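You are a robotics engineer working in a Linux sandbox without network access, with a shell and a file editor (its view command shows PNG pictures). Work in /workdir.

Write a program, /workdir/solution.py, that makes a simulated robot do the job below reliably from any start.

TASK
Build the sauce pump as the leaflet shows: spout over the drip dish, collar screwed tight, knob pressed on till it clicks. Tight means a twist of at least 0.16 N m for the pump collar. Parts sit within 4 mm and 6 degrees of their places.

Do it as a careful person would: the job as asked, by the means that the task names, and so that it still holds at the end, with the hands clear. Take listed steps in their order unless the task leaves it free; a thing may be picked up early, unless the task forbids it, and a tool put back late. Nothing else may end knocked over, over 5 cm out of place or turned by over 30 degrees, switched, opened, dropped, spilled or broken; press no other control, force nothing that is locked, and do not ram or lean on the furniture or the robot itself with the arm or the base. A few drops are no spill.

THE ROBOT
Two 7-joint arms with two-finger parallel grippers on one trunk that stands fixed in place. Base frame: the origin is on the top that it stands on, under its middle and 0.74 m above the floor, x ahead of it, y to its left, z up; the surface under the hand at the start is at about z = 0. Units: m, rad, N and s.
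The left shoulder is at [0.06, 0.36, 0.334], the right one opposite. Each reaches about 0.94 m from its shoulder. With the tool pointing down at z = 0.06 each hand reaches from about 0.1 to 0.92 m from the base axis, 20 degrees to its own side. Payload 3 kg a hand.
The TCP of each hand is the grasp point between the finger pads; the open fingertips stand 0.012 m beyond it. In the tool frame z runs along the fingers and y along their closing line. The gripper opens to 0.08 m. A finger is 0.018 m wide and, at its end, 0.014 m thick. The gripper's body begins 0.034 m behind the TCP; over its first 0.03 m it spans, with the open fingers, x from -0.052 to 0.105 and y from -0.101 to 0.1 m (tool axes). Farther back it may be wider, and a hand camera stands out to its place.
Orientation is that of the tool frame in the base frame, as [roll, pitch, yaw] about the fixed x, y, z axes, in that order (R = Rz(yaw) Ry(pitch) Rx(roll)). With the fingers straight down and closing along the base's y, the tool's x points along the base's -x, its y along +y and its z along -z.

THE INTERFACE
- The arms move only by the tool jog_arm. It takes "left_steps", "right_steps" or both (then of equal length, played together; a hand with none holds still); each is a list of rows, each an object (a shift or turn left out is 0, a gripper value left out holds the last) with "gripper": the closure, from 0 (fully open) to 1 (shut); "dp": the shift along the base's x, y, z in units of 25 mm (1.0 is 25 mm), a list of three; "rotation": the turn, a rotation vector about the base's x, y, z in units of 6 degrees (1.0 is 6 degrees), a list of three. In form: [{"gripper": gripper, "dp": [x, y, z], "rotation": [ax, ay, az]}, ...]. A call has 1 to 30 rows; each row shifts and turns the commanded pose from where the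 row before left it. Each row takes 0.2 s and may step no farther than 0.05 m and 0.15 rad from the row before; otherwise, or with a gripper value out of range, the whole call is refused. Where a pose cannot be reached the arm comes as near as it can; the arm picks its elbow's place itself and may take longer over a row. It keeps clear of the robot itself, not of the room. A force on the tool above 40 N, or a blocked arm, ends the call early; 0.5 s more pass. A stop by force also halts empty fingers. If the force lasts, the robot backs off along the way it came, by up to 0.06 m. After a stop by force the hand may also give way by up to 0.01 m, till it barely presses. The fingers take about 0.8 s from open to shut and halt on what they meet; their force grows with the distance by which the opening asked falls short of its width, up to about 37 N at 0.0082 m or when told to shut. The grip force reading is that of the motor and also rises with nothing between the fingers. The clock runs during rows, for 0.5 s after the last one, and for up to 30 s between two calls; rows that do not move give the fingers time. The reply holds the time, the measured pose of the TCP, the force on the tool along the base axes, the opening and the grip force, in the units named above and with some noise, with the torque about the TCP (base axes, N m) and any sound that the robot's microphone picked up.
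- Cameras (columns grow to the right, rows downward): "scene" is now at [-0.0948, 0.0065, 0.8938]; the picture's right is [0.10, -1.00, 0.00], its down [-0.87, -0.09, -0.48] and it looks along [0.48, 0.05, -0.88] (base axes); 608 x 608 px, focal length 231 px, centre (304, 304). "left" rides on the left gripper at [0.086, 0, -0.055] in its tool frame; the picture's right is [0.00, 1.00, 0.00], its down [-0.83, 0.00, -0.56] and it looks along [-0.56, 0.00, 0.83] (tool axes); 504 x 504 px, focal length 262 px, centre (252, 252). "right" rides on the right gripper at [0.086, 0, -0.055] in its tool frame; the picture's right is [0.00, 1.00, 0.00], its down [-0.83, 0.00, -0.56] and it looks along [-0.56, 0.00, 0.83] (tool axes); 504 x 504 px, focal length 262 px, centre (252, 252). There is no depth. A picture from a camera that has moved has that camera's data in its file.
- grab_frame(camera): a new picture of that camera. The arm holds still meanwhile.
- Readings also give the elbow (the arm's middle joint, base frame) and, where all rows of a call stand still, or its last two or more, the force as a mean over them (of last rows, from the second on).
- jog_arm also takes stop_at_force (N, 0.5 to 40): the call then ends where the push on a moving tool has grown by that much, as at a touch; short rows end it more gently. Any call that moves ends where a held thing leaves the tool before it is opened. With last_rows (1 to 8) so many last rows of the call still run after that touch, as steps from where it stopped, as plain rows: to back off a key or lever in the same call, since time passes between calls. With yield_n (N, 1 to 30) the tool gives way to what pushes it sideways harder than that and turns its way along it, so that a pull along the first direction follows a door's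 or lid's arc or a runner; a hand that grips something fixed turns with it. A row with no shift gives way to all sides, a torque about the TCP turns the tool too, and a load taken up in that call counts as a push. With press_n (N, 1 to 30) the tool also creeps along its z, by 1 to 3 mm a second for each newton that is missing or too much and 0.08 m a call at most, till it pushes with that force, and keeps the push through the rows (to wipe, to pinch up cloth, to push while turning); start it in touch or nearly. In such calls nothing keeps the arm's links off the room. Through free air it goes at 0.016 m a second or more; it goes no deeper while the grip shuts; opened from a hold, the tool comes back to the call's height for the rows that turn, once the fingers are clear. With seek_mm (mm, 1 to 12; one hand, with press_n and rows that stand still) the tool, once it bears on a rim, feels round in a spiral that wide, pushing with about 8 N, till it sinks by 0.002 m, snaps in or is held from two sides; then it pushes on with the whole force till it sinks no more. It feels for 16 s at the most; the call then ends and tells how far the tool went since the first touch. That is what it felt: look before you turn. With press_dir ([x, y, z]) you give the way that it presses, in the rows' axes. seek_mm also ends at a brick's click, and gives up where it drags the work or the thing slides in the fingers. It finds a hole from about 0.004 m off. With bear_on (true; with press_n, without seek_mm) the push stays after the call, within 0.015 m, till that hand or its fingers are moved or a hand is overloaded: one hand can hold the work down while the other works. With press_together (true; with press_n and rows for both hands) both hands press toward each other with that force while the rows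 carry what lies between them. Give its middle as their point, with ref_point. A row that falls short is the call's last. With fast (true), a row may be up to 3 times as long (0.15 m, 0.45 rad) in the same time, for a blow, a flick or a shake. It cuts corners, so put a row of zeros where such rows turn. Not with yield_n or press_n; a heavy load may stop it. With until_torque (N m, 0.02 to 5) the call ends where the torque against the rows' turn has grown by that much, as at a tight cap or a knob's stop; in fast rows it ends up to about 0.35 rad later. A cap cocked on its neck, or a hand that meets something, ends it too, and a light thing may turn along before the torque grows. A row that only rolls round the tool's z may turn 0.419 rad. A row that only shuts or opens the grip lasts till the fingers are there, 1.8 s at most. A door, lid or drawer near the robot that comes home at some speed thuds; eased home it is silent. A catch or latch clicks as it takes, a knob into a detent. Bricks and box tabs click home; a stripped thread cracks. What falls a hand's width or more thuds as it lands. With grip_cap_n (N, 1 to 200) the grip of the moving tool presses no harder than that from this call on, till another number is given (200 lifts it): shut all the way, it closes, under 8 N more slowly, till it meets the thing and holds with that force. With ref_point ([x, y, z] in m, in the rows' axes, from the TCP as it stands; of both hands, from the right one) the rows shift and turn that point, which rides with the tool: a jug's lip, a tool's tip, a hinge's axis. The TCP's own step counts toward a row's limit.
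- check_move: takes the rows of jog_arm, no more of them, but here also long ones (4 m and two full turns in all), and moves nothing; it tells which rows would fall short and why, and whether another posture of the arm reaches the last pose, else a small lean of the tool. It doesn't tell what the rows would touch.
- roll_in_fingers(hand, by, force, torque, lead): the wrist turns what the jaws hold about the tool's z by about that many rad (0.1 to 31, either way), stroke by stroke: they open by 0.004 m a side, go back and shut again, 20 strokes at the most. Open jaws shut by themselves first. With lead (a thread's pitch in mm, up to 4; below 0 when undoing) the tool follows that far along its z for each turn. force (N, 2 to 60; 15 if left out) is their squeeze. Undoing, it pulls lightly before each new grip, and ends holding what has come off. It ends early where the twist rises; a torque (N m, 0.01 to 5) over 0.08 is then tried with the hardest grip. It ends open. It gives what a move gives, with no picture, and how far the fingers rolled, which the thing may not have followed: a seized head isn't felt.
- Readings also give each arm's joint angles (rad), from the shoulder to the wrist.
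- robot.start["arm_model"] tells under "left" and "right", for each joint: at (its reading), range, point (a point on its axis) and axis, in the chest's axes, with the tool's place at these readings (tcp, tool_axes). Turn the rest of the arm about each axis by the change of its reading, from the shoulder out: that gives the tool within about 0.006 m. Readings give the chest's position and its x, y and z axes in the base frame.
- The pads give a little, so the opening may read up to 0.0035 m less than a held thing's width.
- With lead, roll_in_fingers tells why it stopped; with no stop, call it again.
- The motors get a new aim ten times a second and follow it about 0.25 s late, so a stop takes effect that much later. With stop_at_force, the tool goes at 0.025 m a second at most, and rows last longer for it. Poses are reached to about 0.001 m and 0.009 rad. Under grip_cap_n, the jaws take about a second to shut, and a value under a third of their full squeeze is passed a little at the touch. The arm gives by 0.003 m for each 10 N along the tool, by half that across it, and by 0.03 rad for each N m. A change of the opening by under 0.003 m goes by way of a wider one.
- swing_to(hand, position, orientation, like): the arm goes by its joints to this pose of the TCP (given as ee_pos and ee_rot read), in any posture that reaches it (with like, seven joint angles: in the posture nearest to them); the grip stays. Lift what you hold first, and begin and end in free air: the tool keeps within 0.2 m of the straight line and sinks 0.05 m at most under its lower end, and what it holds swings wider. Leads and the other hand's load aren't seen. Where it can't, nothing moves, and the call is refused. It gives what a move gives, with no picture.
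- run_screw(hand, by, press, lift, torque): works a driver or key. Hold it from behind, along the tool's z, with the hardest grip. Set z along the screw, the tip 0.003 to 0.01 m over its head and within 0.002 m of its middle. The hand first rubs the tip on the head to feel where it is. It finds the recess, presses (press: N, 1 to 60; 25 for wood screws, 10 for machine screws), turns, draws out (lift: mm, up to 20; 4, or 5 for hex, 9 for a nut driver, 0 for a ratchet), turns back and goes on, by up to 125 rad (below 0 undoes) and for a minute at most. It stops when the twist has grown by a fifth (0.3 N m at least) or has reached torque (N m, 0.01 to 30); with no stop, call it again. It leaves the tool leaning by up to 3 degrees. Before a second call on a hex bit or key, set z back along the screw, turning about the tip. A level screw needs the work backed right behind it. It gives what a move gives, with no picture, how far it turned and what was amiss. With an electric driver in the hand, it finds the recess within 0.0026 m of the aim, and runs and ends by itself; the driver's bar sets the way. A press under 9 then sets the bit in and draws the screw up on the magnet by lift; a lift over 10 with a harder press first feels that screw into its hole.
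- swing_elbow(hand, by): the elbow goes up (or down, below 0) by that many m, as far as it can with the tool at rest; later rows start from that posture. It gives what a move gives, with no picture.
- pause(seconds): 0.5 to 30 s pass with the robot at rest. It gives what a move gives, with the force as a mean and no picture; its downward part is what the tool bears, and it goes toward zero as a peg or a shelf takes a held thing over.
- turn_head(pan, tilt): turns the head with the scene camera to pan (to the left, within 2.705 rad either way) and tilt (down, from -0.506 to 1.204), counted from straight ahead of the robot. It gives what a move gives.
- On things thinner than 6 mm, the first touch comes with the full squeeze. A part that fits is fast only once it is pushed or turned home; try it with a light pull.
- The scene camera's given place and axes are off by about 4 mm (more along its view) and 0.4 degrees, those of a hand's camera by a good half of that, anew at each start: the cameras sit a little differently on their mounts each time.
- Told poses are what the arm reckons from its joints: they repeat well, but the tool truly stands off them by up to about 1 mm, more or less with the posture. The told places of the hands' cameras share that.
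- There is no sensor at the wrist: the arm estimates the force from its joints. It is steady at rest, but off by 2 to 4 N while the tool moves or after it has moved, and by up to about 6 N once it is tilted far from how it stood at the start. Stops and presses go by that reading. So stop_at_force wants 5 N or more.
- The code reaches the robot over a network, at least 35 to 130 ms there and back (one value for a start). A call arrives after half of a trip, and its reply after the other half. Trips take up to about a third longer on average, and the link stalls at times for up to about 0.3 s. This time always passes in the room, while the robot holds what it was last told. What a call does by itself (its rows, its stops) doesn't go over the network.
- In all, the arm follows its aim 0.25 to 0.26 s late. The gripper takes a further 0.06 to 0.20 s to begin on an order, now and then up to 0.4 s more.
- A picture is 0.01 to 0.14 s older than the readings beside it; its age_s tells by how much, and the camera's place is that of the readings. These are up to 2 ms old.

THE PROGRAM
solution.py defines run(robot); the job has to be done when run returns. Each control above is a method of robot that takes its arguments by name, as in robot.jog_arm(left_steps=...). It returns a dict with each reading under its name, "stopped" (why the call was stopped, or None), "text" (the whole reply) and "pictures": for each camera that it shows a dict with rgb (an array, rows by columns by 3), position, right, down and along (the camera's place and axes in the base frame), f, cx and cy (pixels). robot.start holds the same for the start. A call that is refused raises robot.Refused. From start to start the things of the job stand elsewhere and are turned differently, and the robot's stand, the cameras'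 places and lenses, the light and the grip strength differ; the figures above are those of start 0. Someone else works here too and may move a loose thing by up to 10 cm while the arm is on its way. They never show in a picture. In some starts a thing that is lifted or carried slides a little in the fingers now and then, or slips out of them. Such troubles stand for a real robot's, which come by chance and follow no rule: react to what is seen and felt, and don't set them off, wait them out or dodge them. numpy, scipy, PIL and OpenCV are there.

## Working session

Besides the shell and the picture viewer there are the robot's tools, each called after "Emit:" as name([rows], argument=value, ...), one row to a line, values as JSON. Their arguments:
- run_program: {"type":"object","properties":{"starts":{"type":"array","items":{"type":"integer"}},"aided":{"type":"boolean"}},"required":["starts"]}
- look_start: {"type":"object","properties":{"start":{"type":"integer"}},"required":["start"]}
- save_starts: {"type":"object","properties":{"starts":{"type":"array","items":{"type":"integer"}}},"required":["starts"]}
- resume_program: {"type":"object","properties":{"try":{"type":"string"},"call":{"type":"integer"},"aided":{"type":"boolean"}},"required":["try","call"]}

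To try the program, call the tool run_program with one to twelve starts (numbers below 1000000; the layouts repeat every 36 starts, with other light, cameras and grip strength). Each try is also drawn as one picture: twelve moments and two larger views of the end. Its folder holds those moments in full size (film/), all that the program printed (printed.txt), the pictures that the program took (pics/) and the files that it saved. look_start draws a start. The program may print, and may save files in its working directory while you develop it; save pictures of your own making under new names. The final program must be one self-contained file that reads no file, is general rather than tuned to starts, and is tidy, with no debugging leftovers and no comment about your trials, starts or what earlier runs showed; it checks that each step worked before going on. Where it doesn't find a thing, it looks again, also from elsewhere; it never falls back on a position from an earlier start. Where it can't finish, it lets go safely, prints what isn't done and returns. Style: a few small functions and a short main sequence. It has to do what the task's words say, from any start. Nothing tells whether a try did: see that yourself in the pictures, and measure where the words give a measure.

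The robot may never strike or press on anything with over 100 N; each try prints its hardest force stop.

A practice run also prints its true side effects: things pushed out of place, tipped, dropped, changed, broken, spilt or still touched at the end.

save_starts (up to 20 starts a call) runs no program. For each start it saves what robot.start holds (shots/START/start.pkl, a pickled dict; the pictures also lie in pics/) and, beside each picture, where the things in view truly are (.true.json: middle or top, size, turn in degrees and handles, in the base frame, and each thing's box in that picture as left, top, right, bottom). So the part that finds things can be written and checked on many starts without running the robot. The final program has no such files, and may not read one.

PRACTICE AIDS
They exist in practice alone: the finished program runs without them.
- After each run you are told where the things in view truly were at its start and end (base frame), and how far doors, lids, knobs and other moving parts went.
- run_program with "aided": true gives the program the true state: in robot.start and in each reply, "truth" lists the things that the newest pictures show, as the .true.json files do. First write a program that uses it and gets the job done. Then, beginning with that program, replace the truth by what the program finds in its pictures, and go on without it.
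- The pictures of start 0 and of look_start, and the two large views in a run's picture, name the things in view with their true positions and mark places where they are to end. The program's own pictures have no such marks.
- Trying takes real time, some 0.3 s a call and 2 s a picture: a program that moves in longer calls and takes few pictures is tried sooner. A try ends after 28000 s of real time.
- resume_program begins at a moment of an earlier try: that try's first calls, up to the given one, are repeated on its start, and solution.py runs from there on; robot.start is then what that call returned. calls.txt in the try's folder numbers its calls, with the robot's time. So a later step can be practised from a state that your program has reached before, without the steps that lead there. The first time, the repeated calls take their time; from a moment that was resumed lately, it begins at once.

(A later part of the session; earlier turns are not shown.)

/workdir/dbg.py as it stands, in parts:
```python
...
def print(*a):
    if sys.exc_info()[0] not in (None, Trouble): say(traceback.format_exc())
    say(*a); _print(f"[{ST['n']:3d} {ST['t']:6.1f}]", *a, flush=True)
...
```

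```bash
cd /workdir
python3 - <<'E'
import glob,collections,random
c=collections.Counter()
for r in ('046','049','050','051'):
    for d in glob.glob(f'runs/{r}_start*'):
        n=int(d.split('start')[1])
        if n not in (576863,782500,531306): c[n%36]+=1
miss=[l for l in range(36) if not c[l]]
print(sorted(c.items())); print(miss)
random.seed(7)
print([random.randrange(3000,27000)*36+l for l in miss])
E
cat src/geo.py src/shape.py src/things.py
```

```text
[(3, 2), (5, 3), (9, 2), (10, 1), (12, 4), (14, 1), (15, 1), (16, 2), (17, 1), (19, 1), (20, 1), (21, 4), (22, 1), (25, 1), (26, 1), (28, 1), (29, 1), (30, 2), (32, 2), (33, 1), (34, 1), (35, 1)]
[0, 1, 2, 4, 6, 7, 8, 11, 13, 18, 23, 24, 27, 31]
[489996, 285949, 573734, 875848, 164958, 193435, 740132, 219035, 539365, 795474, 176423, 706596, 361287, 152239]
import re
from collections import Counter, namedtuple
from contextlib import suppress
from copy import copy
from functools import lru_cache
from itertools import accumulate

import cv2
import numpy as np
from numpy.linalg import inv, norm
from scipy.sparse.csgraph import dijkstra
from scipy.spatial import ConvexHull
from scipy.spatial.transform import Rotation

X, Y, Z = np.eye(3)
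RANDOM = np.random.default_rng(0)


class Trouble(Exception):
    """A step did not go as it should."""


def batched(function, rows, size):
    """A function of many rows, worked out a batch at a time to spare memory."""
    return np.concatenate([function(rows[i:i + size]) for i in range(0, max(len(rows), 1), size)])


# ---------------------------------------------------------------- poses

def unit(v):
    return v / (norm(v, axis=-1, keepdims=True) + 1e-12)


def shift(at):
    """4x4 pose, or a stack of them, that only shifts."""
    T = np.tile(np.eye(4), np.shape(at)[:-1] + (1, 1))
    T[..., :3, 3] = at
    return T


def turn(vector):
    """4x4 pose, or a stack of them, that only turns by a rotation vector."""
    T = shift(0 * np.asarray(vector))
    T[..., :3, :3] = Rotation.from_rotvec(np.reshape(vector, (-1, 3))).as_matrix().reshape(T.shape[:-2] + (3, 3))
    return T


def spin(axis, degrees):
    return turn(np.radians(degrees)[..., None] * axis)


def frame(at, axes):
    """Pose from an origin and three nearly square axes."""
    return shift(at) @ turn(Rotation.from_matrix(np.transpose(axes)).as_rotvec())


def carry(T, points):
    """Rows of points moved by one pose, or by each of a stack of poses."""
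    return points @ np.swapaxes(T[..., :3, :3], -1, -2) + T[..., None, :3, 3]


def spot(T, point):
    """One point moved by a pose, or by each of a stack of poses."""
    return T[..., :3, :3] @ point + T[..., :3, 3]


def gap(A, B):
    """Shift and rotation vector, in base axes, that lead from pose A to pose B."""
    R = B[..., :3, :3] @ np.swapaxes(A[..., :3, :3], -1, -2)
    vector = Rotation.from_matrix(R.reshape(-1, 3, 3)).as_rotvec().reshape(R.shape[:-1])
    return np.concatenate([B[..., :3, 3] - A[..., :3, 3], vector], -1)


def heading(T):
    """Turn of a pose's x axis about the upright, in degrees."""
    return np.degrees(np.arctan2(T[1, 0], T[0, 0]))


def nudged(T, step, about=0 * X):
    """Pose T after a shift and a turn in base axes, the turn about one of its own points."""
    hub = spot(T, about)
    return shift(hub + step[..., :3]) @ turn(step[..., 3:]) @ shift(-hub) @ T


DOWN = spin(Y, 180)


# ---------------------------------------------------------------- shapes

def ring(r, z, x=0, y=0, n=28):
    a = np.arange(n) * 2 * np.pi / n
    return np.stack([x + r * np.cos(a), y + r * np.sin(a), np.full(n, z)], 1)


def rect(a, b, z, x=0, y=0):
    return np.array([[x + a, y + b, z], [x - a, y + b, z], [x - a, y - b, z], [x + a, y - b, z]], float)


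def rounded(a, b, z, r):
    return np.vstack([ring(r, z, x, y, 12) for x, y, _ in rect(a - r, b - r, 0)])


def drum(r, z0, z1, x=0, y=0):
    return np.vstack([ring(r, z0, x, y), ring(r, z1, x, y)])


def block(a, b, z0, z1, x=0, y=0):
    return np.vstack([rect(a, b, z0, x, y), rect(a, b, z1, x, y)])


def pipe(r, *joints):
    """Straight round pieces from joint to joint, each joint given as x and z."""
    joints = np.insert(np.array(joints, float), 1, 0, axis=1)
    return [carry(shift(a) @ turn(Y * np.arctan2(way[0], way[2])), drum(r, 0, norm(way))[::2])
            for a, way in zip(joints, np.diff(joints, axis=0))]


def edge_samples(a, b, face, other, sharp, pitch):
    """Rows of point, direction, both face normals, sharpness and length along one edge."""
    length = norm(b - a)
    n = int(length / pitch) + 1
    return [[*(a + (b - a) * (i + .5) / n), *((b - a) / length), *face, *other, sharp, length / n] for i in range(n)]


def hull_edges(hull, pitch):
    rows = []
    for f, k in np.argwhere(hull.neighbors > np.arange(len(hull.neighbors))[:, None]):
        face, other = hull.equations[[f, hull.neighbors[f, k]], :3]
        if face @ other < .9999:
            rows += edge_samples(*hull.points[np.delete(hull.simplices[f], k)], face, other, face @ other < .75, pitch)
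    return rows


def hull_planes(hull):
    return np.unique(np.float32(hull.equations.round(6)), axis=0)


class Shape:
    """A thing's form in mm. The eye meets its convex solids, pipes, loops and a hollow; the arm meets its bulk."""

    def __init__(self, solids=(), pipes=(), loops=(), hollow=(), bulk=None, pitch=6):
        solids, pipes = ([ConvexHull(piece / 1000) for piece in group] for group in (solids, pipes))
        bulk = [ConvexHull(piece / 1000) for piece in bulk] if bulk else solids + pipes
        pitch /= 1000
        self.planes = [hull_planes(h) for h in bulk]
        self.opaque = self.planes if hollow else [hull_planes(h) for h in solids]
        self.pieces, self.corners = [h.points for h in {*solids, *pipes, *bulk}], np.vstack([h.points for h in bulk])
        self.half = np.ptp(self.corners, axis=0) / 2
        self.middle = self.corners.min(0) + self.half
        self.radius = norm(self.corners - self.middle, axis=1).max()
        skin = np.vstack([self.corners] + [np.array(hull_edges(h, pitch))[:, :3] for h in bulk])
        self.skin = np.float32(skin[np.unique(skin // pitch, axis=0, return_index=True)[1]])
        rows = [row for h in solids for row in hull_edges(h, pitch)]
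        rows += [row for h in pipes for row in hull_edges(h, pitch) if not row[12]]
        for a, b in zip(*hollow):
            rows += edge_samples(a / 1000, b / 1000, Z, Z, True, pitch)
        for points, face in [*loops, *((points, Z) for points in hollow)]:
            for a, b in zip(points / 1000, np.roll(points, 1, 0) / 1000):
                rows += edge_samples(a, b, face, face, True, pitch)
        self.edges = np.array(rows)

    def distance(self, points, enough=.03):
        """Lower bound of each point's distance from the bulk; negative inside."""
        rows = np.ascontiguousarray(points.reshape(-1, 3).T, np.float32)
        out = (np.abs(rows - np.float32(self.middle[:, None])) - np.float32(self.half[:, None])).max(0)
        near = rows[:, out < enough]
        out[out < enough] = np.min([(p[:, :3] @ near + p[:, 3:]).max(0) for p in self.planes], 0)
        return out.reshape(points.shape[:-1])

    def room(self, poses, other, T):
        """Distance from this shape, at each of the poses, to another shape at pose T."""
        local = np.float32(inv(T) @ poses).reshape(-1, 4, 4)
        out = other.distance(spot(local, self.middle), self.radius + .03) - self.radius
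        near = np.flatnonzero(out < .03)
        for part in (near[i:i + 40] for i in range(0, len(near), 40)):
            out[part] = np.minimum(other.distance(carry(local[part], self.skin)).min(-1),
                                   self.distance(carry(inv(local[part]), other.skin)).min(-1))
        return out.reshape(poses.shape[:-2])

    def lowest(self, T):
        return (T[..., 2, :3] @ self.corners.T).min(-1) + T[..., 2, 3]

    def hides(self, points, eye):
        """Which points have a solid between them and the eye."""
        hidden = np.zeros(len(points), bool)
        for p in self.opaque:
            near, far = points @ p[:, :3].T + p[:, 3] + .0004, p[:, :3] @ eye + p[:, 3] + .0004
            cut = near / (near - far + 1e-12)
            enter = np.where(near > 0, np.where(far < 0, cut, 2), 0).max(1)
            leave = np.where((near <= 0) & (far > 0), cut, 1).min(1)
            hidden |= enter < leave
        return hidden

    def outline(self, eye):
        """Visible edge points seen from the eye, with each edge's direction and length."""
        e = self.edges
        ray = unit(eye - e[:, :3])
        front, back = (ray * e[:, 6:9]).sum(1) >= 0, (ray * e[:, 9:12]).sum(1) >= 0
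        keep = np.flatnonzero(np.where(e[:, 12] > 0, front | back, front != back))
        keep = keep[~self.hides(e[keep, :3], eye)]
        e, ray = e[keep], ray[keep]
        along = np.where(e[:, 12:13] > 0, e[:, 3:6], unit(np.cross(ray, e[:, 6:9] + e[:, 9:12])))
        return e[:, :3], along, e[:, 13] * norm(np.cross(e[:, 3:6], ray), axis=1)


@lru_cache(None)
def gripper(opening, seen=False):
    """The hand in its tool frame with the fingers that many mm apart, or as much of it as its camera sees."""
    w = opening / 2
    fingers = [piece * [1, side, 1] for side in (1, -1) for piece in (
        block(9, 7, -7, 12, 0, w + 7), np.vstack([rect(9.5, 5, -4, 0, w + 9), block(10.5, 8, -35, -22, 0, w + 19)]))]
    if seen:
        return Shape([piece * [1.12, 1, 1] + Z for piece in fingers] + [block(24, 103, -112, -33)], pitch=99)
    camera = np.vstack([block(5, 8, -97, -87, 30), block(19, 16, -82, -47, 95)])
    return Shape(fingers + [block(21, 103, -112, -34), block(12, 17, -81, -43, -40), camera,
                            block(57, 92, -158, -112, -12), drum(46, -200, -112)[::2]], pitch=8)


PAD = np.array([[-9, 48.7, -4.7], [-9, 40.5, -4.5], [-9, 40.5, 1.2], [0, 37, 6.8],
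                [9, 38.7, 9.9], [9, 49.5, 10.2], [9, 49.6, -3.9]])
PADS = Shape(loops=[(PAD * [1, side, 1], X) for side in (1, -1)], bulk=[block(9, 50, -6, 12)], pitch=1.5)  # fully open
TRUNK = Shape([drum(50, 0, 60), block(85, 28, 50, 112, -5), np.vstack([ring(20, 110), ring(50, 900, -40)])[::2]]
              + [piece for y in (360, -360) for piece in (
                  drum(60, 0, 280, 60, y), np.vstack([ring(72, 0, 60, y), rect(85, 97, 0, -10, y), ring(60, 140, 60, y),
                                                      rect(70, 55, 140, -10, y)]))], pitch=25)


# ---------------------------------------------------------------- the things of the job

def both(piece, axis):
    return [piece, piece * (1 - 2 * axis)]


SHAPES = {
    "leaflet": Shape([np.array([[x, y, z] for y in (-210, 210) for x, z in ((-94, 0), (-91, 0), (41, 265), (44, 265))])],
                     bulk=[np.vstack([rect(95, 211, 0), rect(28, 211, 267, 69)])], pitch=20),
    "board": Shape([block(99.8, 104.7, 0, 6.5)], bulk=[block(100, 105, 0, 8)], pitch=10),
    "cup": Shape([drum(24, 8, 46.5)], loops=[(ring(17.7, 46.5), Z)], bulk=[drum(24, 8, 48)]),
    "peg": Shape([drum(7.4, 8, 27.5)], pitch=4),
    "press": Shape([block(49.2, 119, 0, 17.5), *both(drum(5, 17.5, 102, 0, 100)[::2], Y)],
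                   bulk=[block(50, 120, 0, 24), *both(drum(7, 20, 102, 0, 100)[::2], Y)], pitch=10),
    "stand": Shape([block(98.3, 68.4, 0, 13, 29), block(63.2, 32.3, 13, 98.1)],
                   loops=[(rect(61.5, 30.5, 98.1), Z), (ring(28, 17, 97.5), Z)],
                   bulk=[block(100, 70, 0, 15, 29), drum(29, 13, 18, 97.5)[::2], block(64, 33, 13, 100)], pitch=8),
    "jar": Shape([np.vstack([rounded(57.7, 26.4, .3, 4), rounded(59.8, 28.9, 114.7, 4)])],
                 hollow=[rect(54.5, 23.5, 3), rect(56.7, 26.2, 114.8)],
                 bulk=[*both(np.vstack([rect(55, 1.5, 0, 0, 25), rect(57, 1.4, 115, 0, 27.6)]), Y), block(55, 24, 0, 3),
                       *both(np.vstack([rect(1.5, 24, 0, 56), rect(1.5, 26.5, 115, 58.3)]), X)], pitch=7),
    "body": Shape([drum(16.7, 0, 139.5), block(61.9, 29, 103, 106)], loops=[(ring(14.4, 139.5), Z)],
                  pipes=pipe(4.8, (52, 106), (52, 122), (58, 128), (92, 128), (98, 122), (98, 110)) + both(block(4, 23, 95, 103, 50), X)),
    "ball": Shape([np.vstack([ring(8 * np.cos(a), 8 + 8 * np.sin(a), n=16) for a in np.linspace(-1.4, 1.4, 9)])]),
    "spring": Shape([drum(12.8, 0, 75)], pitch=4),
    "plunger": Shape([drum(14.2, 0, 14.5), drum(5.6, 14.5, 91), drum(3.5, 91, 103.5)], pitch=4),
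    "collar": Shape([drum(23.1, 0, 17.5)], loops=[(ring(6.9, 17.5), Z), (ring(18, 0), -Z)]),
    "knob": Shape([drum(11, 0, 13), np.vstack([ring(11, 13), drum(19, 15.4, 24.2), ring(10, 28.4), ring(3, 29)])],
                  loops=[(ring(5, 0), -Z)]),
}
SHAPES["second board"] = SHAPES["board"]
SHAPES["unseen"] = Shape([block(350, 700, 0, 150, 400), np.vstack([rect(160, 450, 0, 540), rect(110, 450, 275, 590)])], pitch=50)
WIRE = np.array([(11.8 * np.cos(2 * np.pi * t), 11.8 * np.sin(2 * np.pi * t), np.interp(t, [0, 1, 11, 12], [1.2, 3.6, 71.4, 73.8]))
                 for t in np.linspace(0, 12, 241)]) / 1000  # the middle line of the spring's wire
PARTS = ("jar", "body", "ball", "spring", "plunger", "collar", "knob")
FIXTURES = ("leaflet", "board", "second board", "press", "stand")
BENEATH = ("board", "second board", "cup", "peg")
ALL, HALF, ONE = np.arange(0, 360, 8), np.arange(0, 180, 8), np.zeros(1)
UPRIGHT = (0, 0, ONE)
LOOKS = {  # colour, a point of that colour in mm, least score, and the ways it rests: tilts about x and y, turns on the table
    "leaflet": ("plain", (-60, 0, 66), .4, [(0, 0, np.arange(-36, 37, 4))]),
    "board": ("blue", (0, 0, 8), .3, [(0, 0, HALF)]),
    "second board": ("blue", (0, 0, 8), .3, [(0, 0, HALF)]),
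    "press": ("green", (0, 0, 15), .3, [(0, 0, HALF)]),
    "stand": ("plain", (0, 0, 70), .4, [(0, 0, ALL)]),
    "jar": ("plain", (0, 0, 60), .36, [(0, 0, HALF), (91, 0, ALL), (0, 91, ALL), (180, 0, HALF)]),
    "body": ("plain", (0, 0, 100), .33, [(0, 0, ALL), (83, 0, ALL), (-83, 0, ALL), (0, -66, ALL), (0, -143, ALL), (180, 0, ALL)]),
    "cup": ("blue", (0, 22, 46), .4, [UPRIGHT]),
    "knob": ("green", (0, 0, 18), .3, [UPRIGHT, (180, 0, ONE), (62, 0, ALL[::3]), (90, 0, ALL[::3])]),
    "collar": ("plain", (0, 0, 9), .36, [UPRIGHT, (180, 0, ONE), (90, 0, ALL[::2])]),
    "plunger": ("plain", (0, 0, 8), .26, [UPRIGHT, (96, 0, ALL), (25, 0, ALL[::3]), (55, 0, ALL[::2])]),
    "spring": ("striped", (0, 0, 37), .17, [UPRIGHT, (90, 0, HALF), (25, 0, ALL[::3]), (55, 0, ALL[::2])]),
    "ball": ("plain", (0, 0, 8), .09, [UPRIGHT]),
    "peg": ("blue", (0, 0, 27), .42, [UPRIGHT]),
}
```

```bash
cd /workdir && cat src/arm.py src/plan.py
```

```text
# ---------------------------------------------------------------- arms

REST, PARK = np.array([0, -.3, 0, 2.2, 0, 1.2, 0]), np.array([0, -.6, 0, 1.9, 0, 1.6, 0])
SWEEP = np.array([.6, .6, .5, .5, .3, .35, .2])
BOUNDS = np.array([[-.35, -.66, 0], [.66, .95, 1.2]])


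class Arm:
    """One arm: its kinematics, its rough form as balls, and its present state."""

    def __init__(self, hand, start):
        model, chest = start["arm_model"][hand], np.array(start["chest position"])
        self.hand, self.zero, self.load, self.mount = hand, np.array(model["at"]), None, np.eye(4)
        self.bias = np.zeros(6)
        self.low, self.high = np.array(model["range"]).T
        self.axes, self.points = unit(np.array(model["axis"])), np.array(model["point"]) + chest
        self.tool = frame(model["tcp"] + chest, model["tool_axes"])
        self.twists = np.zeros((7, 4, 4))
        self.twists[:, :3, :3] = np.cross(np.eye(3), self.axes[:, None])
        self.twists[:, :3, 3] = np.cross(self.points, self.axes)
        (shoulder, _, upper, elbow, wrist, _, flange), axes = self.points, self.axes
        fore = axes[4] * ((elbow - wrist) @ axes[4])
        balls = [(0, shoulder + s * axes[1], .075) for s in (-.06, .06)]
        balls += [(2, shoulder + s * (upper - shoulder), .07) for s in (.35, .6, .85)]
        balls += [(3, elbow + s * axes[3], .068) for s in (-.05, .05)]
        balls += [(4, wrist + s * fore, .062) for s in (.8, .6, .4)]
        balls += [(4, wrist + a * fore + s * axes[5], r) for a, r in ((.22, .055), (0, .062)) for s in (-.065, .065)]
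        balls += [(5, flange - s * self.tool[:3, 2], .055) for s in (.09, .14)]
        self.ball_links, self.ball_points, self.radii = map(np.array, zip(*balls))
        self.note(start)

    def note(self, reply):
        read = lambda key: np.array(reply[f"{self.hand}_{key}"])
        self.q, self.opening = read("joint angles"), float(read("grip_width"))
        self.told = shift(read("ee_pos")) @ turn(Rotation.from_euler("xyz", read("ee_rot")).as_rotvec())

    @property
    def T(self):
        """The tool's pose, made to agree with the place of its camera."""
        return nudged(self.told, self.bias)

    def parked(self):
        return norm(self.q - PARK) < .1

    def shape(self):
        return gripper(2 * round(500 * self.opening))

    def held(self):
        """The part in the hand, if any, as a list of shape and pose."""
        return [(SHAPES[self.load.name], self.T @ self.load.pose)] if self.load else []

    def links(self, q):
        a = (q - self.zero)[..., None, None]
        steps = np.eye(4) + np.sin(a) * self.twists + (1 - np.cos(a)) * (self.twists @ self.twists)
        return np.stack(list(accumulate(np.moveaxis(steps, -3, 0), np.matmul)), -3)

    def form(self, q):
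        """Tool poses and ball centres in these postures."""
        links = self.links(q)
        own = links[..., self.ball_links, :3, :]
        return links[..., -1, :, :] @ self.tool, (own[..., :3] * self.ball_points[:, None]).sum(-1) + own[..., 3]

    def strain(self, q):
        """How awkward postures are, joint by joint."""
        limits = np.exp((self.low - q) / .2) + np.exp((q - self.high) / .2)
        return 2 * limits + np.array([.1, .05, .1, 0, .1, .03, .02]) * (q - REST) ** 2

    def solve(self, goals, q, easing=0, rounds=8):
        """Postures that reach the goals, found from postures q, and which of them do reach."""
        for i in range(easing + rounds):
            links = self.links(q)
            tool = links[:, -1] @ self.tool
            axes = (links[..., :3, :3] * self.axes[:, None]).sum(-1)
            points = (links[..., :3, :3] * self.points[:, None]).sum(-1) + links[..., :3, 3]
            J = np.concatenate([np.cross(axes, tool[:, None, :3, 3] - points), .3 * axes], -1)
            miss = gap(tool, goals) * [1, 1, 1, .3, .3, .3]
            ease = np.clip((self.strain(q - .01) - self.strain(q + .01)) * 8, -.3, .3) * (i < easing)
            left = miss - (J * ease[..., None]).sum(1)
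            step = ease + (J @ np.linalg.solve(J.transpose(0, 2, 1) @ J + 2e-4 * np.eye(6), left[..., None]))[..., 0]
            q = np.clip(q + step / np.maximum(1, 2 * np.abs(step).max(1, keepdims=True)), self.low + .05, self.high - .05)
        return q, norm(miss, axis=1) < 5e-4


def tool_room(hand, load, tools, obstacles):
    """Free room round a hand, and the load in it, at each tool pose."""
    room = np.full(tools.shape[:-2], np.inf)
    for shape, poses in [(hand, tools)] + ([(SHAPES[load.name], tools @ load.pose)] if load else []):
        room = np.min([room, shape.lowest(poses)] + [shape.room(poses, *thing) for thing in obstacles], 0)
    return room


def arm_room(arm, q, hand, load, other, other_q, obstacles):
    """Free room round the arm, and between its hand and the robot, in each posture."""
    tools, centres = arm.form(q)
    other_tool, other_centres = other.form(other_q)
    rooms = [np.minimum(centres - BOUNDS[0], BOUNDS[1] - centres).min(-1) - arm.radii]
    rooms += [shape.distance(carry(inv(T), centres), .12) - arm.radii
              for shape, T in [*obstacles, (other.shape(), other_tool)]]
    rooms += [TRUNK.distance(centres[..., 5:, :], .12) - arm.radii[5:] - .005]
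    rooms += [(norm(centres[..., None, :] - other_centres, axis=-1) - other.radii).min(-1) - arm.radii - .015]
    rooms += [(norm(centres[..., -6:, None, :] - centres[..., None, :3, :], axis=-1) - arm.radii[:3]).min(-1) - .06]
    near = np.concatenate([centres[..., :7, :], np.broadcast_to(other_centres, centres.shape)], -2)
    for shape, poses in [(hand, tools)] + ([(SHAPES[load.name], tools @ load.pose)] if load else []):
        corners = carry(poses, shape.corners)[..., :2]
        rooms += [np.minimum(corners - BOUNDS[0, :2], BOUNDS[1, :2] - corners).min(-1)]
        rooms += [shape.distance(carry(inv(poses), near), .12) - np.r_[arm.radii[:7], other.radii + .015]]
        rooms += [shape.room(poses, *body)[..., None] for body in ((other.shape(), other_tool), (TRUNK, np.eye(4)))]
    return np.concatenate(rooms, -1).min(-1)


# ---------------------------------------------------------------- planning

Way = namedtuple("Way", "point width turns slants cost")
Grip = namedtuple("Grip", "name pose width final")  # a part's pose in the tool frame, and whether it can be built in so
Grasp = namedtuple("Grasp", "tool grip opening cost")
ROUND, TOP, SIDE = np.arange(0, 360, 15), np.arange(-60, 61, 15), np.arange(75, 286, 15)
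WAYS = {  # grip point and width in mm; turns of the hand about the part's axis, its slants from that axis; cost
    "jar": [Way((0, 0, 104), 58, (0, 180), TOP[3:], 0), Way((-20, 0, 104), 58, (0,), TOP, .6), Way((20, 0, 104), 58, (180,), TOP, .6)]
    + [Way((x, 0, 103), 58, (0, 180), TOP, 1.2) for x in (-45, 45)] + [Way((x, 0, 105), 3, (90, 270), TOP, 2) for x in (-58, 58)]
    + [Way((x, 0, 12), 55, (0, 180), SIDE, 0) for x in (-45, 0, 45)],
    "body": [Way((0, 0, 130), 35, ROUND, TOP[3:6], 0)] + [Way((0, 0, 85 - z), 33, ROUND, SIDE, z / 25) for z in (0, 10, 25, 45)],
    "ball": [Way((0, 0, 8), 16, ROUND, TOP, 0)],
    "spring": [Way((0, 0, 65), 26, ROUND, TOP, 0)] + [Way((0, 0, z), 26, ROUND, SIDE, z / 50) for z in (12, 25)],
    "plunger": [Way((0, 0, z), 12, ROUND, TOP, (82 - z) / 30) for z in (82, 72)]
    + [Way((0, 0, z), width, ROUND, SIDE, 0) for z, width in ((7, 28), (28, 12), (42, 12))],
    "collar": [Way((0, 0, 16.5), 46, ROUND, TOP, 0), Way((0, 0, 10), 46, ROUND, TOP, .2), Way((0, 0, 4), 46, ROUND, SIDE, 0)],
    "knob": [Way((0, 0, 20), 38, ROUND, TOP, 0), Way((0, 0, 3), 22, ROUND, SIDE, 0)],
}
PASSING = 2.5  # the cost of passing a part from hand to hand
MARGINS = (.003, .002, .0005, -.002)  # the room asked for round a grasping hand: first on a plain grid of grasps, then wriggling


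def backed(tools, distances, way=None):
    """Each tool pose drawn back by the distances, along its own axis or along a way in base axes."""
    steps = np.array(distances)[:, None]
    return tools[:, None] @ shift(-Z * steps) if way is None else shift(way * steps) @ tools[:, None]


def hands_on(way, attitudes):
    """Tool poses in a part's own frame, from the hand's turn, slant and lean in degrees and its offsets in mm."""
    turns, slants, leans, aside, back = np.moveaxis(attitudes, -1, 0)
    offsets = np.stack([aside, 0 * back, -back], -1) / 1000
    return shift(np.divide(way.point, 1000)) @ spin(Z, turns) @ spin(Y, slants) @ spin(X, leans) @ DOWN @ shift(offsets)


def plain_attitudes(turns, slants):
    return np.reshape(np.meshgrid(turns, slants, 0., 0., 2.5), (5, -1)).T


def steep(tools):
    return (tools[..., 2, 2] < -.48) & (np.abs(tools[..., 2, 1]) < .45)


def wriggled(way, P, attitudes, around, lean):
    """The roomiest of the attitudes, each shaken about for more room, and then for an upright hand and a deep hold."""
    def merit(tried):
        tools = P @ hands_on(way, tried)
        room = tool_room(gripper(way.width + 10), None, backed(tools, [0, .025, .06]), around).min(1)
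        return 1000 * np.minimum(room, .004) - 3 * tools[:, 2, 2] - .2 * norm(tried[:, 3:], axis=1) + 99 * steep(tools)

    best = attitudes + [0, 0, 0, 0, 4]
    best = best[np.argsort(-merit(best))[:40]]
    low, high = [-720, way.slants[0], -lean, -4, 1], [720, way.slants[-1], lean, 4, 9]
    for size in np.geomspace(1, .1, 24):
        steps = RANDOM.normal(0, size, (6, *best.shape)) * [10 * (way.turns is ROUND), 10, lean / 3, 2, 2]
        tried = np.concatenate([best[None], np.clip(best + steps, low, high)])
        score = merit(tried.reshape(-1, 5)).reshape(len(tried), -1)
        best = tried[score.argmax(0), range(len(best))][np.argsort(-score.max(0))[:3 + len(best) * 5 // 6]]
    return best


def free_grasps(way, P, tools, own, around, margin):
    """For each tool pose: the least rise and widest opening that let the hand come in and shut freely, and their cost."""
    left, point = np.arange(len(tools)), spot(P, np.divide(way.point, 1000))
    for extra, rise in ((e, r) for e in (18, 10) for r in (0, .002, .004, .006, .008, .01)):
        tried, opening = shift(Z * rise) @ tools[left], min(80, way.width + extra)
        room = tool_room(gripper(way.width), None, tried, around)
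        free = (room > margin / 2) & (np.abs(spot(inv(tried), point)) < [.007, .003, .0095]).all(1)
        rooms = tool_room(gripper(opening), None, backed(tried[free], [0, .005, .012, .022, .035, .05, .07]), [*around, own])
        room[free] = np.where(rooms[:, 0] > margin / 2, rooms[:, 1:].min(1), -1)
        free &= room > margin
        for k in np.flatnonzero(free):
            yield left[k], tried[k], opening, 40 * rise + 4 / extra + .003 / max(room[k], .001)
        left = left[~free]


def leaves_room(grip):
    """Can the other hand take a part by its top while it is held so?"""
    way = WAYS[grip.name][0]
    takers = hands_on(way, plain_attitudes(ROUND[::2], 0))
    return gripper(way.width).room(takers, gripper(grip.width), inv(grip.pose)).max() > .008


def grasps(bench, name, margin):
    """The ways to take hold of a part where it is; one that is held already is taken by its top alone."""
    own, holder = (SHAPES[name], bench.things[name]), [(arm.shape(), arm.T) for arm in bench.arms if arm.load]
    around = bench.obstacles(name) + holder
    reversible = name == "spring" and own[1][2, 2] < .5 and not holder
    ends = [np.eye(4), spin(X, 180) @ shift(-.075 * Z)][:1 + reversible]
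    for P, way in ((own[1] @ end, way) for end in ends for way in WAYS[name] if not (holder and way.slants is SIDE)):
        final, level = way.slants is not SIDE, np.degrees(np.arctan2(P[2, 1], P[2, 0])) * (way.turns is ROUND)
        attitudes = plain_attitudes(np.add(way.turns, level), way.slants)
        attitudes = attitudes[steep(P @ hands_on(way, attitudes))]
        if margin < MARGINS[0] and len(attitudes):
            roomy = wriggled(way, P, attitudes, [*around, own, (TRUNK, np.eye(4))], 25 if name == "ball" else 4)
            attitudes = np.vstack([attitudes, roomy])
        tools, slants = P @ hands_on(way, attitudes), attitudes[:, 1]
        costs = way.cost + 1 + tools[:, 2, 2] + 2 * np.abs(tools[:, 2, 1]) + final * ((slants / 60) ** 2 + (slants > 20) * .5)
        for k, tool, opening, price in free_grasps(way, P, tools, own, around, margin):
            grip = Grip(name, inv(tool) @ P, way.width, final)
            if final or leaves_room(grip):
                yield Grasp(tool, grip, opening, costs[k] + price + RANDOM.random() * bench.mishaps)


def set_down(bench, arm, grip, goals, rise, limit=np.inf):
    """The cheapest way to lower a held part onto one of the goal poses: its cost, that goal, and a posture over it,
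    if possible a little aside so that the hand's camera sees past the part."""
    tools, around = goals @ inv(grip.pose), bench.obstacles(grip.name)
    for aside, price in ((.045, 0), (0, .5)):
        paths = np.concatenate([backed(tools, [rise, rise, rise / 2, 0], Z), backed(tools, [.035, .07])], 1)
        paths[:, 0, :2, 3] -= aside * tools[:, :2, 0]
        keep = np.flatnonzero(tool_room(gripper(min(80, grip.width + 10)), None, paths, around).min(1) > .0004)
        keep = keep[tool_room(gripper(grip.width), grip, paths[keep, :2], around).min(1) > .005]
        track, cost = bench.postures(arm, paths[keep], grip) if len(keep) else (None, np.array([np.inf]))
        for k in np.argsort(cost)[:min(6, (cost + price < limit).sum())]:
            if not bench.barred(arm, tools[keep[k]]):
                return cost[k] + price, goals[keep[k]], track[k, 0]
    return np.inf, None, None


def choose(bench, name, margin):
    """The cheapest free arm, grasp and posture with which a part can be built in or passed on, or None."""
    found, options = list(grasps(bench, name, margin)), []
    tools = np.array([g.tool for g in found]).reshape(-1, 4, 4)
    paths = np.concatenate([backed(tools, [0, .035, .07]), backed(tools, [.03, .06], Z)], 1)
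    for arm in (arm for arm in bench.arms if found and not arm.load):
        track, cost = bench.postures(arm, paths, margin=max(margin, 0))
        cost += RANDOM.random() * bench.mishaps
        options += [(c + g.cost + PASSING * (not g.grip.final), arm, g, q[2]) for c, g, q in zip(cost, found, track) if c < np.inf]
    least, best = np.inf, None
    for cost, arm, grasp, posture in sorted(options, key=lambda option: option[0]):
        if cost + .7 > least:
            break
        price = set_down(bench, arm, grasp.grip, *bench.errand, least - cost)[0] if grasp.grip.final else .7
        if cost + price < least and not bench.barred(arm, grasp.tool):
            least, best = cost + price, (arm, grasp, posture)
    return best


def hemming(bench, name, places):
    """A price for how closely the robot and the other things stand round each of these places for a part."""
    around = [*bench.obstacles(name, "board", "second board"), (TRUNK, np.eye(4))]
    room = np.min([shape.distance(carry(inv(T), places + .03 * Z), .2) for shape, T in around], 0)
    return 100 * np.maximum(.2 - places[:, 0], 0) - 200 * room


def standing_room(bench, name):
    """Upright poses for a part at a few level places that are well clear of everything else."""
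    places = RANDOM.uniform([.22, -.5, 0], [.46, .3, 0], (200, 3))
    levels = floor_height(bench.things, places[:, None] + ring(.03, 0))
    places = (places + levels[:, :1] * Z)[np.ptp(levels, axis=1) == 0]
    return np.concatenate(shift(places[np.argsort(hemming(bench, name, places))[:8], None]) @ spin(Z, ROUND[::2]))


def drag(bench, arm, T):
    """The stroke that best draws the ball into the open, under the spring that is held over it at tool pose T."""
    at = bench.things["ball"][:3, 3]
    steps = np.array([[*way, 0, 0, veer] for length in (.04, .07, .12) for way in ring(length, 0) for veer in (-.6, 0, .6)])
    paths = nudged(T, steps[:, None] * np.linspace(0, 1, 9)[:, None], spot(inv(T), at))
    free = tool_room(arm.shape(), arm.load, paths, bench.obstacles("ball")).min(1) > .001
    cost = bench.postures(arm, paths[free], arm.load)[1] + hemming(bench, "ball", at + steps[free, :3])
    for k in np.argsort(cost)[:np.isfinite(cost).sum()]:
        if "short" not in bench.verdict(arm, *paths[free][k]):
            return paths[free][k, -1]
    raise Trouble("the ball can't be drawn into the open")


def shoves(bench, name):
    """Strokes of a shut hand, each from its end back, that shove a part aside; and how hemmed in each leaves the part."""
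    shape, T, hand = SHAPES[name], bench.things[name], gripper(0)
    skin, others = carry(T, shape.skin), [*bench.obstacles(name), (TRUNK, np.eye(4))]
    headings, turns, slants, behind, depths = RANDOM.uniform([0, 0, -50, .015, .006], [360, 360, 50, .035, .014], (40000, 5)).T
    ways, tips = spot(spin(Z, headings), X), RANDOM.choice(skin[skin[:, 2] > skin[:, 2].max() - .002], len(turns))
    tips -= behind[:, None] * ways + (depths - .00015 * np.abs(slants))[:, None] * Z
    tools = shift(tips) @ spin(Z, turns) @ spin(Y, slants) @ DOWN @ shift(-.012 * Z)
    free = batched(lambda batch: tool_room(hand, None, batch, [*others, (shape, T)]), tools, 4000) > .002
    steps = shift(ways[free, None] * [[.09], [.06], [.03]])
    paths = np.concatenate([steps @ tools[free, None], backed(tools[free], [0, .02, .045, .07])], 1)
    free = (tool_room(hand, None, paths, others).min(1) > .002) & (hand.room(paths[:, 4], shape, T) > .002)
    free &= tool_room(shape, None, shift(.009 * Z) @ steps[:, 1:] @ T, others).min(1) > -.004
    price = hemming(bench, name, spot(steps[free, 1] @ T, shape.middle))
    best = np.argsort(price)[:150]
    return paths[free][best], price[best]


def offering(bench, arm):
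    """A posture that holds the part out in free air, its top up or toward the other hand."""
    side, top = np.sign(arm.points[0, 1]), SHAPES[arm.load.name].corners[:, 2].max()
    leans, turns = np.reshape(np.meshgrid([0, 25, 50], ROUND), (2, -1))
    tools = shift([.4, 0, .42]) @ spin(X, side * leans) @ spin(Z, turns) @ shift(-top * Z) @ inv(arm.load.pose)
    track, cost = bench.postures(arm, backed(tools, [0, .07]), arm.load)
    cost += leans / 50 + side * tools[:, 1, 2] + RANDOM.random(len(cost)) * bench.mishaps
    if cost.min() == np.inf:
        raise Trouble(f"the {arm.load.name} can't be held out")
    return track[cost.argmin(), 0]
```

Emit:
run_program(starts=[489996,285949,573734,875848,164958,193435,740132,219035,539365,795474,176423,706596])

```text
start 489996: the program ran to its end; ended at 563 s after 343 calls; force stops 0; side effects: none; picture: runs/052_start489996/film.png
truly, at the start (base frame, m): pump stand middle [0.277, 0.069, 0.05], turned -101.0 degrees; sauce jar middle [0.463, 0.425, 0.061], turned -96.0 degrees; pump body middle [0.271, 0.215, 0.03], turned 125.0 degrees; valve ball middle [0.442, -0.071, 0.008], turned 179.0 degrees; pump spring middle [0.436, 0.01, 0.038], turned -114.0 degrees; pump plunger middle [0.506, -0.274, 0.01], turned 85.0 degrees; pump collar middle [0.312, -0.297, 0.013], turned 84.0 degrees; pump knob middle [0.165, -0.099, 0.015], turned -46.0 degrees; pump leaflet middle [0.588, 0.108, 0.133], turned -85.0 degrees; pump parts board middle [0.332, -0.17, 0.014], turned -90.0 degrees; pump jar board middle [0.332, 0.29, 0.024], turned -90.0 degrees; press base middle [0.432, -0.49, 0.051], turned -90.0 degrees; orange t-shirt middle [0.464, 0.689, 0.007], its own corners (two of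 the hem, then the upper outer ends) [[0.63, 0.92, 0.007], [0.297, 0.92, 0.008], [0.212, 0.574, 0.008], [0.716, 0.574, 0.008]], the middle of its top edge [0.464, 0.486, 0.005], 100% lying open; blue t-shirt middle [0.464, 0.689, 0.002], its own corners (two of the hem, then the upper outer ends) [[0.631, 0.921, 0.002], [0.297, 0.921, 0.002], [0.211, 0.574, 0.002], [0.717, 0.574, 0.002]], the middle of its top edge [0.464, 0.486, 0.002], 100% lying open
truly, at the end (base frame, m): pump stand middle [0.277, 0.069, 0.05], turned -101.0 degrees; sauce jar middle [0.306, 0.064, 0.073], turned -101.0 degrees; pump body middle [0.285, 0.067, 0.097], turned -100.0 degrees; pump plunger middle [0.306, 0.063, 0.162], turned -47.0 degrees; pump collar middle [0.305, 0.064, 0.163], turned 47.0 degrees; pump knob middle [0.306, 0.063, 0.217], turned -12.0 degrees

start 285949: the program ran to its end; ended at 556 s after 323 calls; force stops 0; side effects: none; picture: runs/052_start285949/film.png
truly, at the start (base frame, m): pump stand middle [0.333, 0.063, 0.05], turned -91.0 degrees; sauce jar middle [0.286, 0.367, 0.066], turned 164.0 degrees; pump body middle [0.227, 0.207, 0.028], turned -80.0 degrees; valve ball middle [0.458, -0.063, 0.008], turned -149.0 degrees; pump spring middle [0.159, -0.228, 0.038], turned 80.0 degrees; pump plunger middle [0.308, -0.046, 0.052], turned 59.0 degrees; pump collar middle [0.441, -0.146, 0.015], turned 17.0 degrees; pump knob middle [0.21, -0.17, 0.015], turned -46.0 degrees; pump leaflet middle [0.59, 0.035, 0.133], turned -92.0 degrees; press base middle [0.432, -0.49, 0.051], turned -90.0 degrees; pump parts board middle [0.332, -0.17, 0.014], turned -90.0 degrees; pump jar board middle [0.347, 0.293, 0.024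], turned -91.0 degrees
truly, at the end (base frame, m): pump stand middle [0.333, 0.063, 0.05], turned -91.0 degrees; sauce jar middle [0.362, 0.062, 0.073], turned -92.0 degrees; pump body middle [0.341, 0.062, 0.097], turned -91.0 degrees; pump plunger middle [0.363, 0.062, 0.162], turned 142.0 degrees; pump collar middle [0.362, 0.062, 0.163], turned 163.0 degrees; pump knob middle [0.363, 0.062, 0.217], turned -18.0 degrees

start 573734: the program ran to its end; ended at 670 s after 391 calls; force stops 0; side effects: none; picture: runs/052_start573734/film.png
truly, at the start (base frame, m): pump stand middle [0.324, 0.063, 0.05], turned -83.0 degrees; sauce jar middle [0.44, 0.37, 0.066], turned -75.0 degrees; pump body middle [0.269, 0.247, 0.033], turned 94.0 degrees; pump spring middle [0.172, -0.22, 0.038], turned 169.0 degrees; pump plunger middle [0.324, -0.094, 0.06], turned 18.0 degrees; pump collar middle [0.395, -0.088, 0.017], turned -151.0 degrees; pump knob middle [0.496, -0.22, 0.015], turned 60.0 degrees; pump leaflet middle [0.603, 0.04, 0.133], turned -94.0 degrees; pump jar board middle [0.346, 0.288, 0.024], turned -92.0 degrees; pump parts board middle [0.332, -0.17, 0.014], turned -90.0 degrees
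truly, at the end (base frame, m): pump stand middle [0.324, 0.063, 0.05], turned -83.0 degrees; sauce jar middle [0.353, 0.066, 0.073], turned -85.0 degrees; pump body middle [0.332, 0.064, 0.097], turned -85.0 degrees; pump plunger middle [0.353, 0.066, 0.162], turned -57.0 degrees; pump collar middle [0.352, 0.066, 0.163], turned -163.0 degrees; pump knob middle [0.353, 0.066, 0.217], turned -102.0 degrees
Mishap: the fingers missed the knob.
Mishap: the knob isn't where it was.

start 875848: the program ran to its end; ended at 601 s after 351 calls; force stops 0; side effects: none; picture: runs/052_start875848/film.png
truly, at the start (base frame, m): pump stand middle [0.322, 0.06, 0.05], turned -90.0 degrees; sauce jar middle [0.29, 0.361, 0.066], turned -163.0 degrees; pump body middle [0.403, 0.245, 0.033], turned -81.0 degrees; valve ball middle [0.451, 0.04, 0.008], turned 169.0 degrees; pump spring middle [0.208, -0.254, 0.038], turned -50.0 degrees; pump plunger middle [0.385, -0.333, 0.052], turned -95.0 degrees; pump collar middle [0.211, -0.195, 0.013], turned 6.0 degrees; pump knob middle [0.285, -0.084, 0.023], turned 66.0 degrees; pump leaflet middle [0.593, 0.078, 0.133], turned -90.0 degrees; pump parts board middle [0.332, -0.17, 0.014], turned -90.0 degrees; press base middle [0.432, -0.49, 0.051], turned -90.0 degrees; pump jar board middle [0.332, 0.29, 0.024], turned -90.0 degrees
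truly, at the end (base frame, m): pump stand middle [0.322, 0.06, 0.05], turned -90.0 degrees; sauce jar middle [0.352, 0.06, 0.073], turned -91.0 degrees; pump body middle [0.332, 0.06, 0.097], turned -90.0 degrees; pump plunger middle [0.353, 0.06, 0.162], turned -139.0 degrees; pump collar middle [0.353, 0.06, 0.163], turned -6.0 degrees; pump knob middle [0.353, 0.06, 0.217], turned 147.0 degrees
Mishap: the left hand was stopped in row 4 (left hand): the held thing left the tool; the commanded pose is now the measured one.

start 164958: the program ran to its end; ended at 538 s after 323 calls; force stops 0; side effects: none; picture: runs/052_start164958/film.png
truly, at the start (base frame, m): pump stand middle [0.322, 0.06, 0.05], turned -90.0 degrees; sauce jar middle [0.28, 0.366, 0.066], turned 109.0 degrees; pump body middle [0.266, 0.242, 0.032], turned 79.0 degrees; pump spring middle [0.336, -0.042, 0.038], turned 74.0 degrees; pump plunger middle [0.397, -0.152, 0.06], turned -159.0 degrees; pump collar middle [0.248, -0.299, 0.009], turned -48.0 degrees; pump knob middle [0.21, -0.209, 0.015], turned 113.0 degrees; pump leaflet middle [0.601, -0.035, 0.133], turned -90.0 degrees; pump jar board middle [0.348, 0.291, 0.024], turned -93.0 degrees; pump parts board middle [0.332, -0.17, 0.014], turned -90.0 degrees
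truly, at the end (base frame, m): pump stand middle [0.322, 0.06, 0.05], turned -90.0 degrees; sauce jar middle [0.353, 0.06, 0.073], turned 88.0 degrees; pump body middle [0.332, 0.061, 0.097], turned -92.0 degrees; pump plunger middle [0.354, 0.059, 0.162], turned 134.0 degrees; pump collar middle [0.353, 0.06, 0.163], turned -90.0 degrees; pump knob middle [0.354, 0.059, 0.217], turned 146.0 degrees

start 193435: the program ran to its end; ended at 551 s after 326 calls; force stops 0; side effects: none; picture: runs/052_start193435/film.png
truly, at the start (base frame, m): pump stand middle [0.313, 0.085, 0.05], turned -88.0 degrees; sauce jar middle [0.409, 0.386, 0.066], turned 89.0 degrees; pump body middle [0.311, 0.24, 0.078], turned -90.0 degrees; valve ball middle [0.399, -0.032, 0.008], turned -126.0 degrees; pump spring middle [0.411, -0.126, 0.046], turned 99.0 degrees; pump plunger middle [0.181, -0.272, 0.052], turned 146.0 degrees; pump collar middle [0.137, -0.205, 0.009], turned -13.0 degrees; pump knob middle [0.37, -0.204, 0.023], turned -59.0 degrees; pump leaflet middle [0.592, 0.115, 0.133], turned -93.0 degrees; pump parts board middle [0.351, -0.194, 0.014], turned -95.0 degrees; pump jar board middle [0.332, 0.29, 0.024], turned -90.0 degrees; press base middle [0.432, -0.49, 0.051], turned -90.0 degrees
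truly, at the end (base frame, m): pump stand middle [0.313, 0.085, 0.05], turned -88.0 degrees; sauce jar middle [0.344, 0.086, 0.073], turned 93.0 degrees; pump body middle [0.323, 0.085, 0.097], turned -86.0 degrees; pump plunger middle [0.345, 0.086, 0.162], turned 107.0 degrees; pump collar middle [0.344, 0.086, 0.163], turned -17.0 degrees; pump knob middle [0.345, 0.086, 0.217], turned -86.0 degrees
Mishap: the knob isn't where it was.

start 740132: the program ran to its end; ended at 543 s after 309 calls; force stops 0; side effects: none; picture: runs/052_start740132/film.png
truly, at the start (base frame, m): pump stand middle [0.329, -0.049, 0.05], turned -89.0 degrees; sauce jar middle [0.382, 0.284, 0.066], turned -91.0 degrees; pump body middle [0.371, 0.157, 0.033], turned -37.0 degrees; pump spring middle [0.452, -0.347, 0.038], turned 47.0 degrees; pump plunger middle [0.21, -0.325, 0.052], turned -50.0 degrees; pump collar middle [0.212, -0.204, 0.013], turned -144.0 degrees; pump knob middle [0.4, -0.152, 0.016], turned 161.0 degrees; pump leaflet middle [0.61, -0.024, 0.133], turned -92.0 degrees; pump parts board middle [0.332, -0.27, 0.014], turned -90.0 degrees; press base middle [0.432, -0.59, 0.051], turned -90.0 degrees; pump jar board middle [0.332, 0.19, 0.024], turned -90.0 degrees
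truly, at the end (base frame, m): pump stand middle [0.329, -0.049, 0.05], turned -89.0 degrees; sauce jar middle [0.36, -0.048, 0.073], turned -89.0 degrees; pump body middle [0.338, -0.049, 0.097], turned -88.0 degrees; pump plunger middle [0.359, -0.048, 0.162], turned -60.0 degrees; pump collar middle [0.359, -0.048, 0.163], turned -168.0 degrees; pump knob middle [0.359, -0.048, 0.217], turned 171.0 degrees

start 219035: the program ran to its end; ended at 539 s after 325 calls; force stops 0; side effects: none; picture: runs/052_start219035/film.png
truly, at the start (base frame, m): pump stand middle [0.326, 0.141, 0.05], turned -92.0 degrees; sauce jar middle [0.311, 0.464, 0.066], turned 107.0 degrees; pump body middle [0.356, 0.305, 0.028], turned -96.0 degrees; pump spring middle [0.218, -0.199, 0.038], turned 157.0 degrees; pump plunger middle [0.148, -0.009, 0.052], turned 45.0 degrees; pump collar middle [0.316, 0.002, 0.017], turned -45.0 degrees; pump knob middle [0.455, 0.023, 0.015], turned 104.0 degrees; pump leaflet middle [0.596, 0.202, 0.133], turned -89.0 degrees; pump jar board middle [0.338, 0.391, 0.024], turned -98.0 degrees; pump parts board middle [0.332, -0.07, 0.014], turned -90.0 degrees; press base middle [0.432, -0.39, 0.051], turned -90.0 degrees
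truly, at the end (base frame, m): pump stand middle [0.326, 0.141, 0.05], turned -92.0 degrees; sauce jar middle [0.355, 0.14, 0.073], turned 88.0 degrees; pump body middle [0.334, 0.14, 0.097], turned -91.0 degrees; pump plunger middle [0.355, 0.14, 0.162], turned 78.0 degrees; pump collar middle [0.355, 0.14, 0.163], turned -18.0 degrees; pump knob middle [0.355, 0.14, 0.217], turned 130.0 degrees

start 539365: the program ran to its end; ended at 710 s after 420 calls; force stops 0; side effects: none; picture: runs/052_start539365/film.png
truly, at the start (base frame, m): pump stand middle [0.349, -0.02, 0.05], turned 91.0 degrees; sauce jar middle [0.377, 0.259, 0.066], turned -114.0 degrees; pump body middle [0.266, 0.152, 0.028], turned -84.0 degrees; pump spring middle [0.47, -0.228, 0.012], turned 94.0 degrees; pump plunger middle [0.429, -0.158, 0.06], turned -90.0 degrees; pump collar middle [0.365, -0.34, 0.014], turned 127.0 degrees; pump knob middle [0.33, -0.186, 0.023], turned -54.0 degrees; pump leaflet middle [0.605, 0.081, 0.133], turned -90.0 degrees; press base middle [0.432, -0.54, 0.051], turned -90.0 degrees; pump parts board middle [0.332, -0.22, 0.014], turned -90.0 degrees
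truly, at the end (base frame, m): pump stand middle [0.349, -0.02, 0.05], turned 91.0 degrees; sauce jar middle [0.319, -0.02, 0.073], turned 92.0 degrees; pump body middle [0.34, -0.019, 0.097], turned 93.0 degrees; pump plunger middle [0.318, -0.02, 0.162], turned -46.0 degrees; pump collar middle [0.319, -0.02, 0.163], turned 50.0 degrees; pump knob middle [0.318, -0.02, 0.217], turned -57.0 degrees
Mishap: the left hand was stopped in row 4 (left hand): the held thing left the tool; the commanded pose is now the measured one.
Mishap: the fingers missed the knob.
Mishap: the knob isn't where it was.

start 795474: the program ran to its end; ended at 526 s after 302 calls; force stops 0; side effects: none; picture: runs/052_start795474/film.png
truly, at the start (base frame, m): pump stand middle [0.286, 0.026, 0.05], turned -92.0 degrees; sauce jar middle [0.294, 0.372, 0.066], turned -172.0 degrees; pump body middle [0.311, 0.24, 0.078], turned -90.0 degrees; pump spring middle [0.358, -0.146, 0.046], turned -93.0 degrees; pump plunger middle [0.485, -0.114, 0.033], turned 121.0 degrees; pump collar middle [0.212, -0.267, 0.013], turned 163.0 degrees; pump knob middle [0.332, -0.281, 0.023], turned -109.0 degrees; pump leaflet middle [0.603, -0.039, 0.133], turned -90.0 degrees; press base middle [0.432, -0.49, 0.051], turned -90.0 degrees; pump jar board middle [0.332, 0.29, 0.024], turned -90.0 degrees
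truly, at the end (base frame, m): pump stand middle [0.286, 0.026, 0.05], turned -92.0 degrees; sauce jar middle [0.315, 0.025, 0.073], turned -93.0 degrees; pump body middle [0.294, 0.026, 0.097], turned -92.0 degrees; pump plunger middle [0.314, 0.025, 0.162], turned -74.0 degrees; pump collar middle [0.315, 0.025, 0.163], turned 144.0 degrees; pump knob middle [0.314, 0.025, 0.217], turned 10.0 degrees

start 176423: the program ran to its end; ended at 535 s after 309 calls; force stops 0; side effects: none; picture: runs/052_start176423/film.png
truly, at the start (base frame, m): pump stand middle [0.322, 0.06, 0.05], turned -90.0 degrees; sauce jar middle [0.344, 0.375, 0.066], turned -117.0 degrees; pump body middle [0.248, 0.212, 0.028], turned -96.0 degrees; pump spring middle [0.184, -0.089, 0.012], turned 85.0 degrees; pump plunger middle [0.465, 0.029, 0.052], turned 102.0 degrees; pump collar middle [0.333, -0.183, 0.017], turned 130.0 degrees; pump knob middle [0.409, -0.321, 0.015], turned 78.0 degrees; pump leaflet middle [0.606, 0.128, 0.133], turned -87.0 degrees; pump jar board middle [0.332, 0.29, 0.024], turned -90.0 degrees; pump parts board middle [0.332, -0.17, 0.014], turned -90.0 degrees; press base middle [0.432, -0.49, 0.051], turned -90.0 degrees
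truly, at the end (base frame, m): pump stand middle [0.322, 0.06, 0.05], turned -90.0 degrees; sauce jar middle [0.351, 0.06, 0.073], turned 90.0 degrees; pump body middle [0.33, 0.059, 0.097], turned -90.0 degrees; pump plunger middle [0.351, 0.06, 0.162], turned 140.0 degrees; pump collar middle [0.351, 0.06, 0.163], turned -180.0 degrees; pump knob middle [0.351, 0.06, 0.217], turned 64.0 degrees

start 706596: the program ran to its end; ended at 562 s after 332 calls; force stops 0; side effects: none; picture: runs/052_start706596/film.png
truly, at the start (base frame, m): pump stand middle [0.265, 0.013, 0.05], turned -108.0 degrees; sauce jar middle [0.382, 0.306, 0.066], turned 29.0 degrees; pump body middle [0.311, 0.19, 0.078], turned -90.0 degrees; pump spring middle [0.331, -0.4, 0.038], turned -178.0 degrees; pump plunger middle [0.371, -0.391, 0.01], turned -4.0 degrees; pump collar middle [0.442, -0.057, 0.009], turned -167.0 degrees; pump knob middle [0.162, -0.138, 0.015], turned -23.0 degrees; pump leaflet middle [0.588, -0.09, 0.133], turned -91.0 degrees; pump parts board middle [0.332, -0.22, 0.014], turned -90.0 degrees; press base middle [0.432, -0.54, 0.051], turned -90.0 degrees; pump jar board middle [0.332, 0.24, 0.024], turned -90.0 degrees
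truly, at the end (base frame, m): pump stand middle [0.265, 0.013, 0.05], turned -108.0 degrees; sauce jar middle [0.292, 0.004, 0.073], turned -110.0 degrees; pump body middle [0.273, 0.011, 0.097], turned -109.0 degrees; pump plunger middle [0.293, 0.004, 0.162], turned 31.0 degrees; pump collar middle [0.293, 0.004, 0.163], turned 115.0 degrees; pump knob middle [0.293, 0.004, 0.217], turned 58.0 degrees
```

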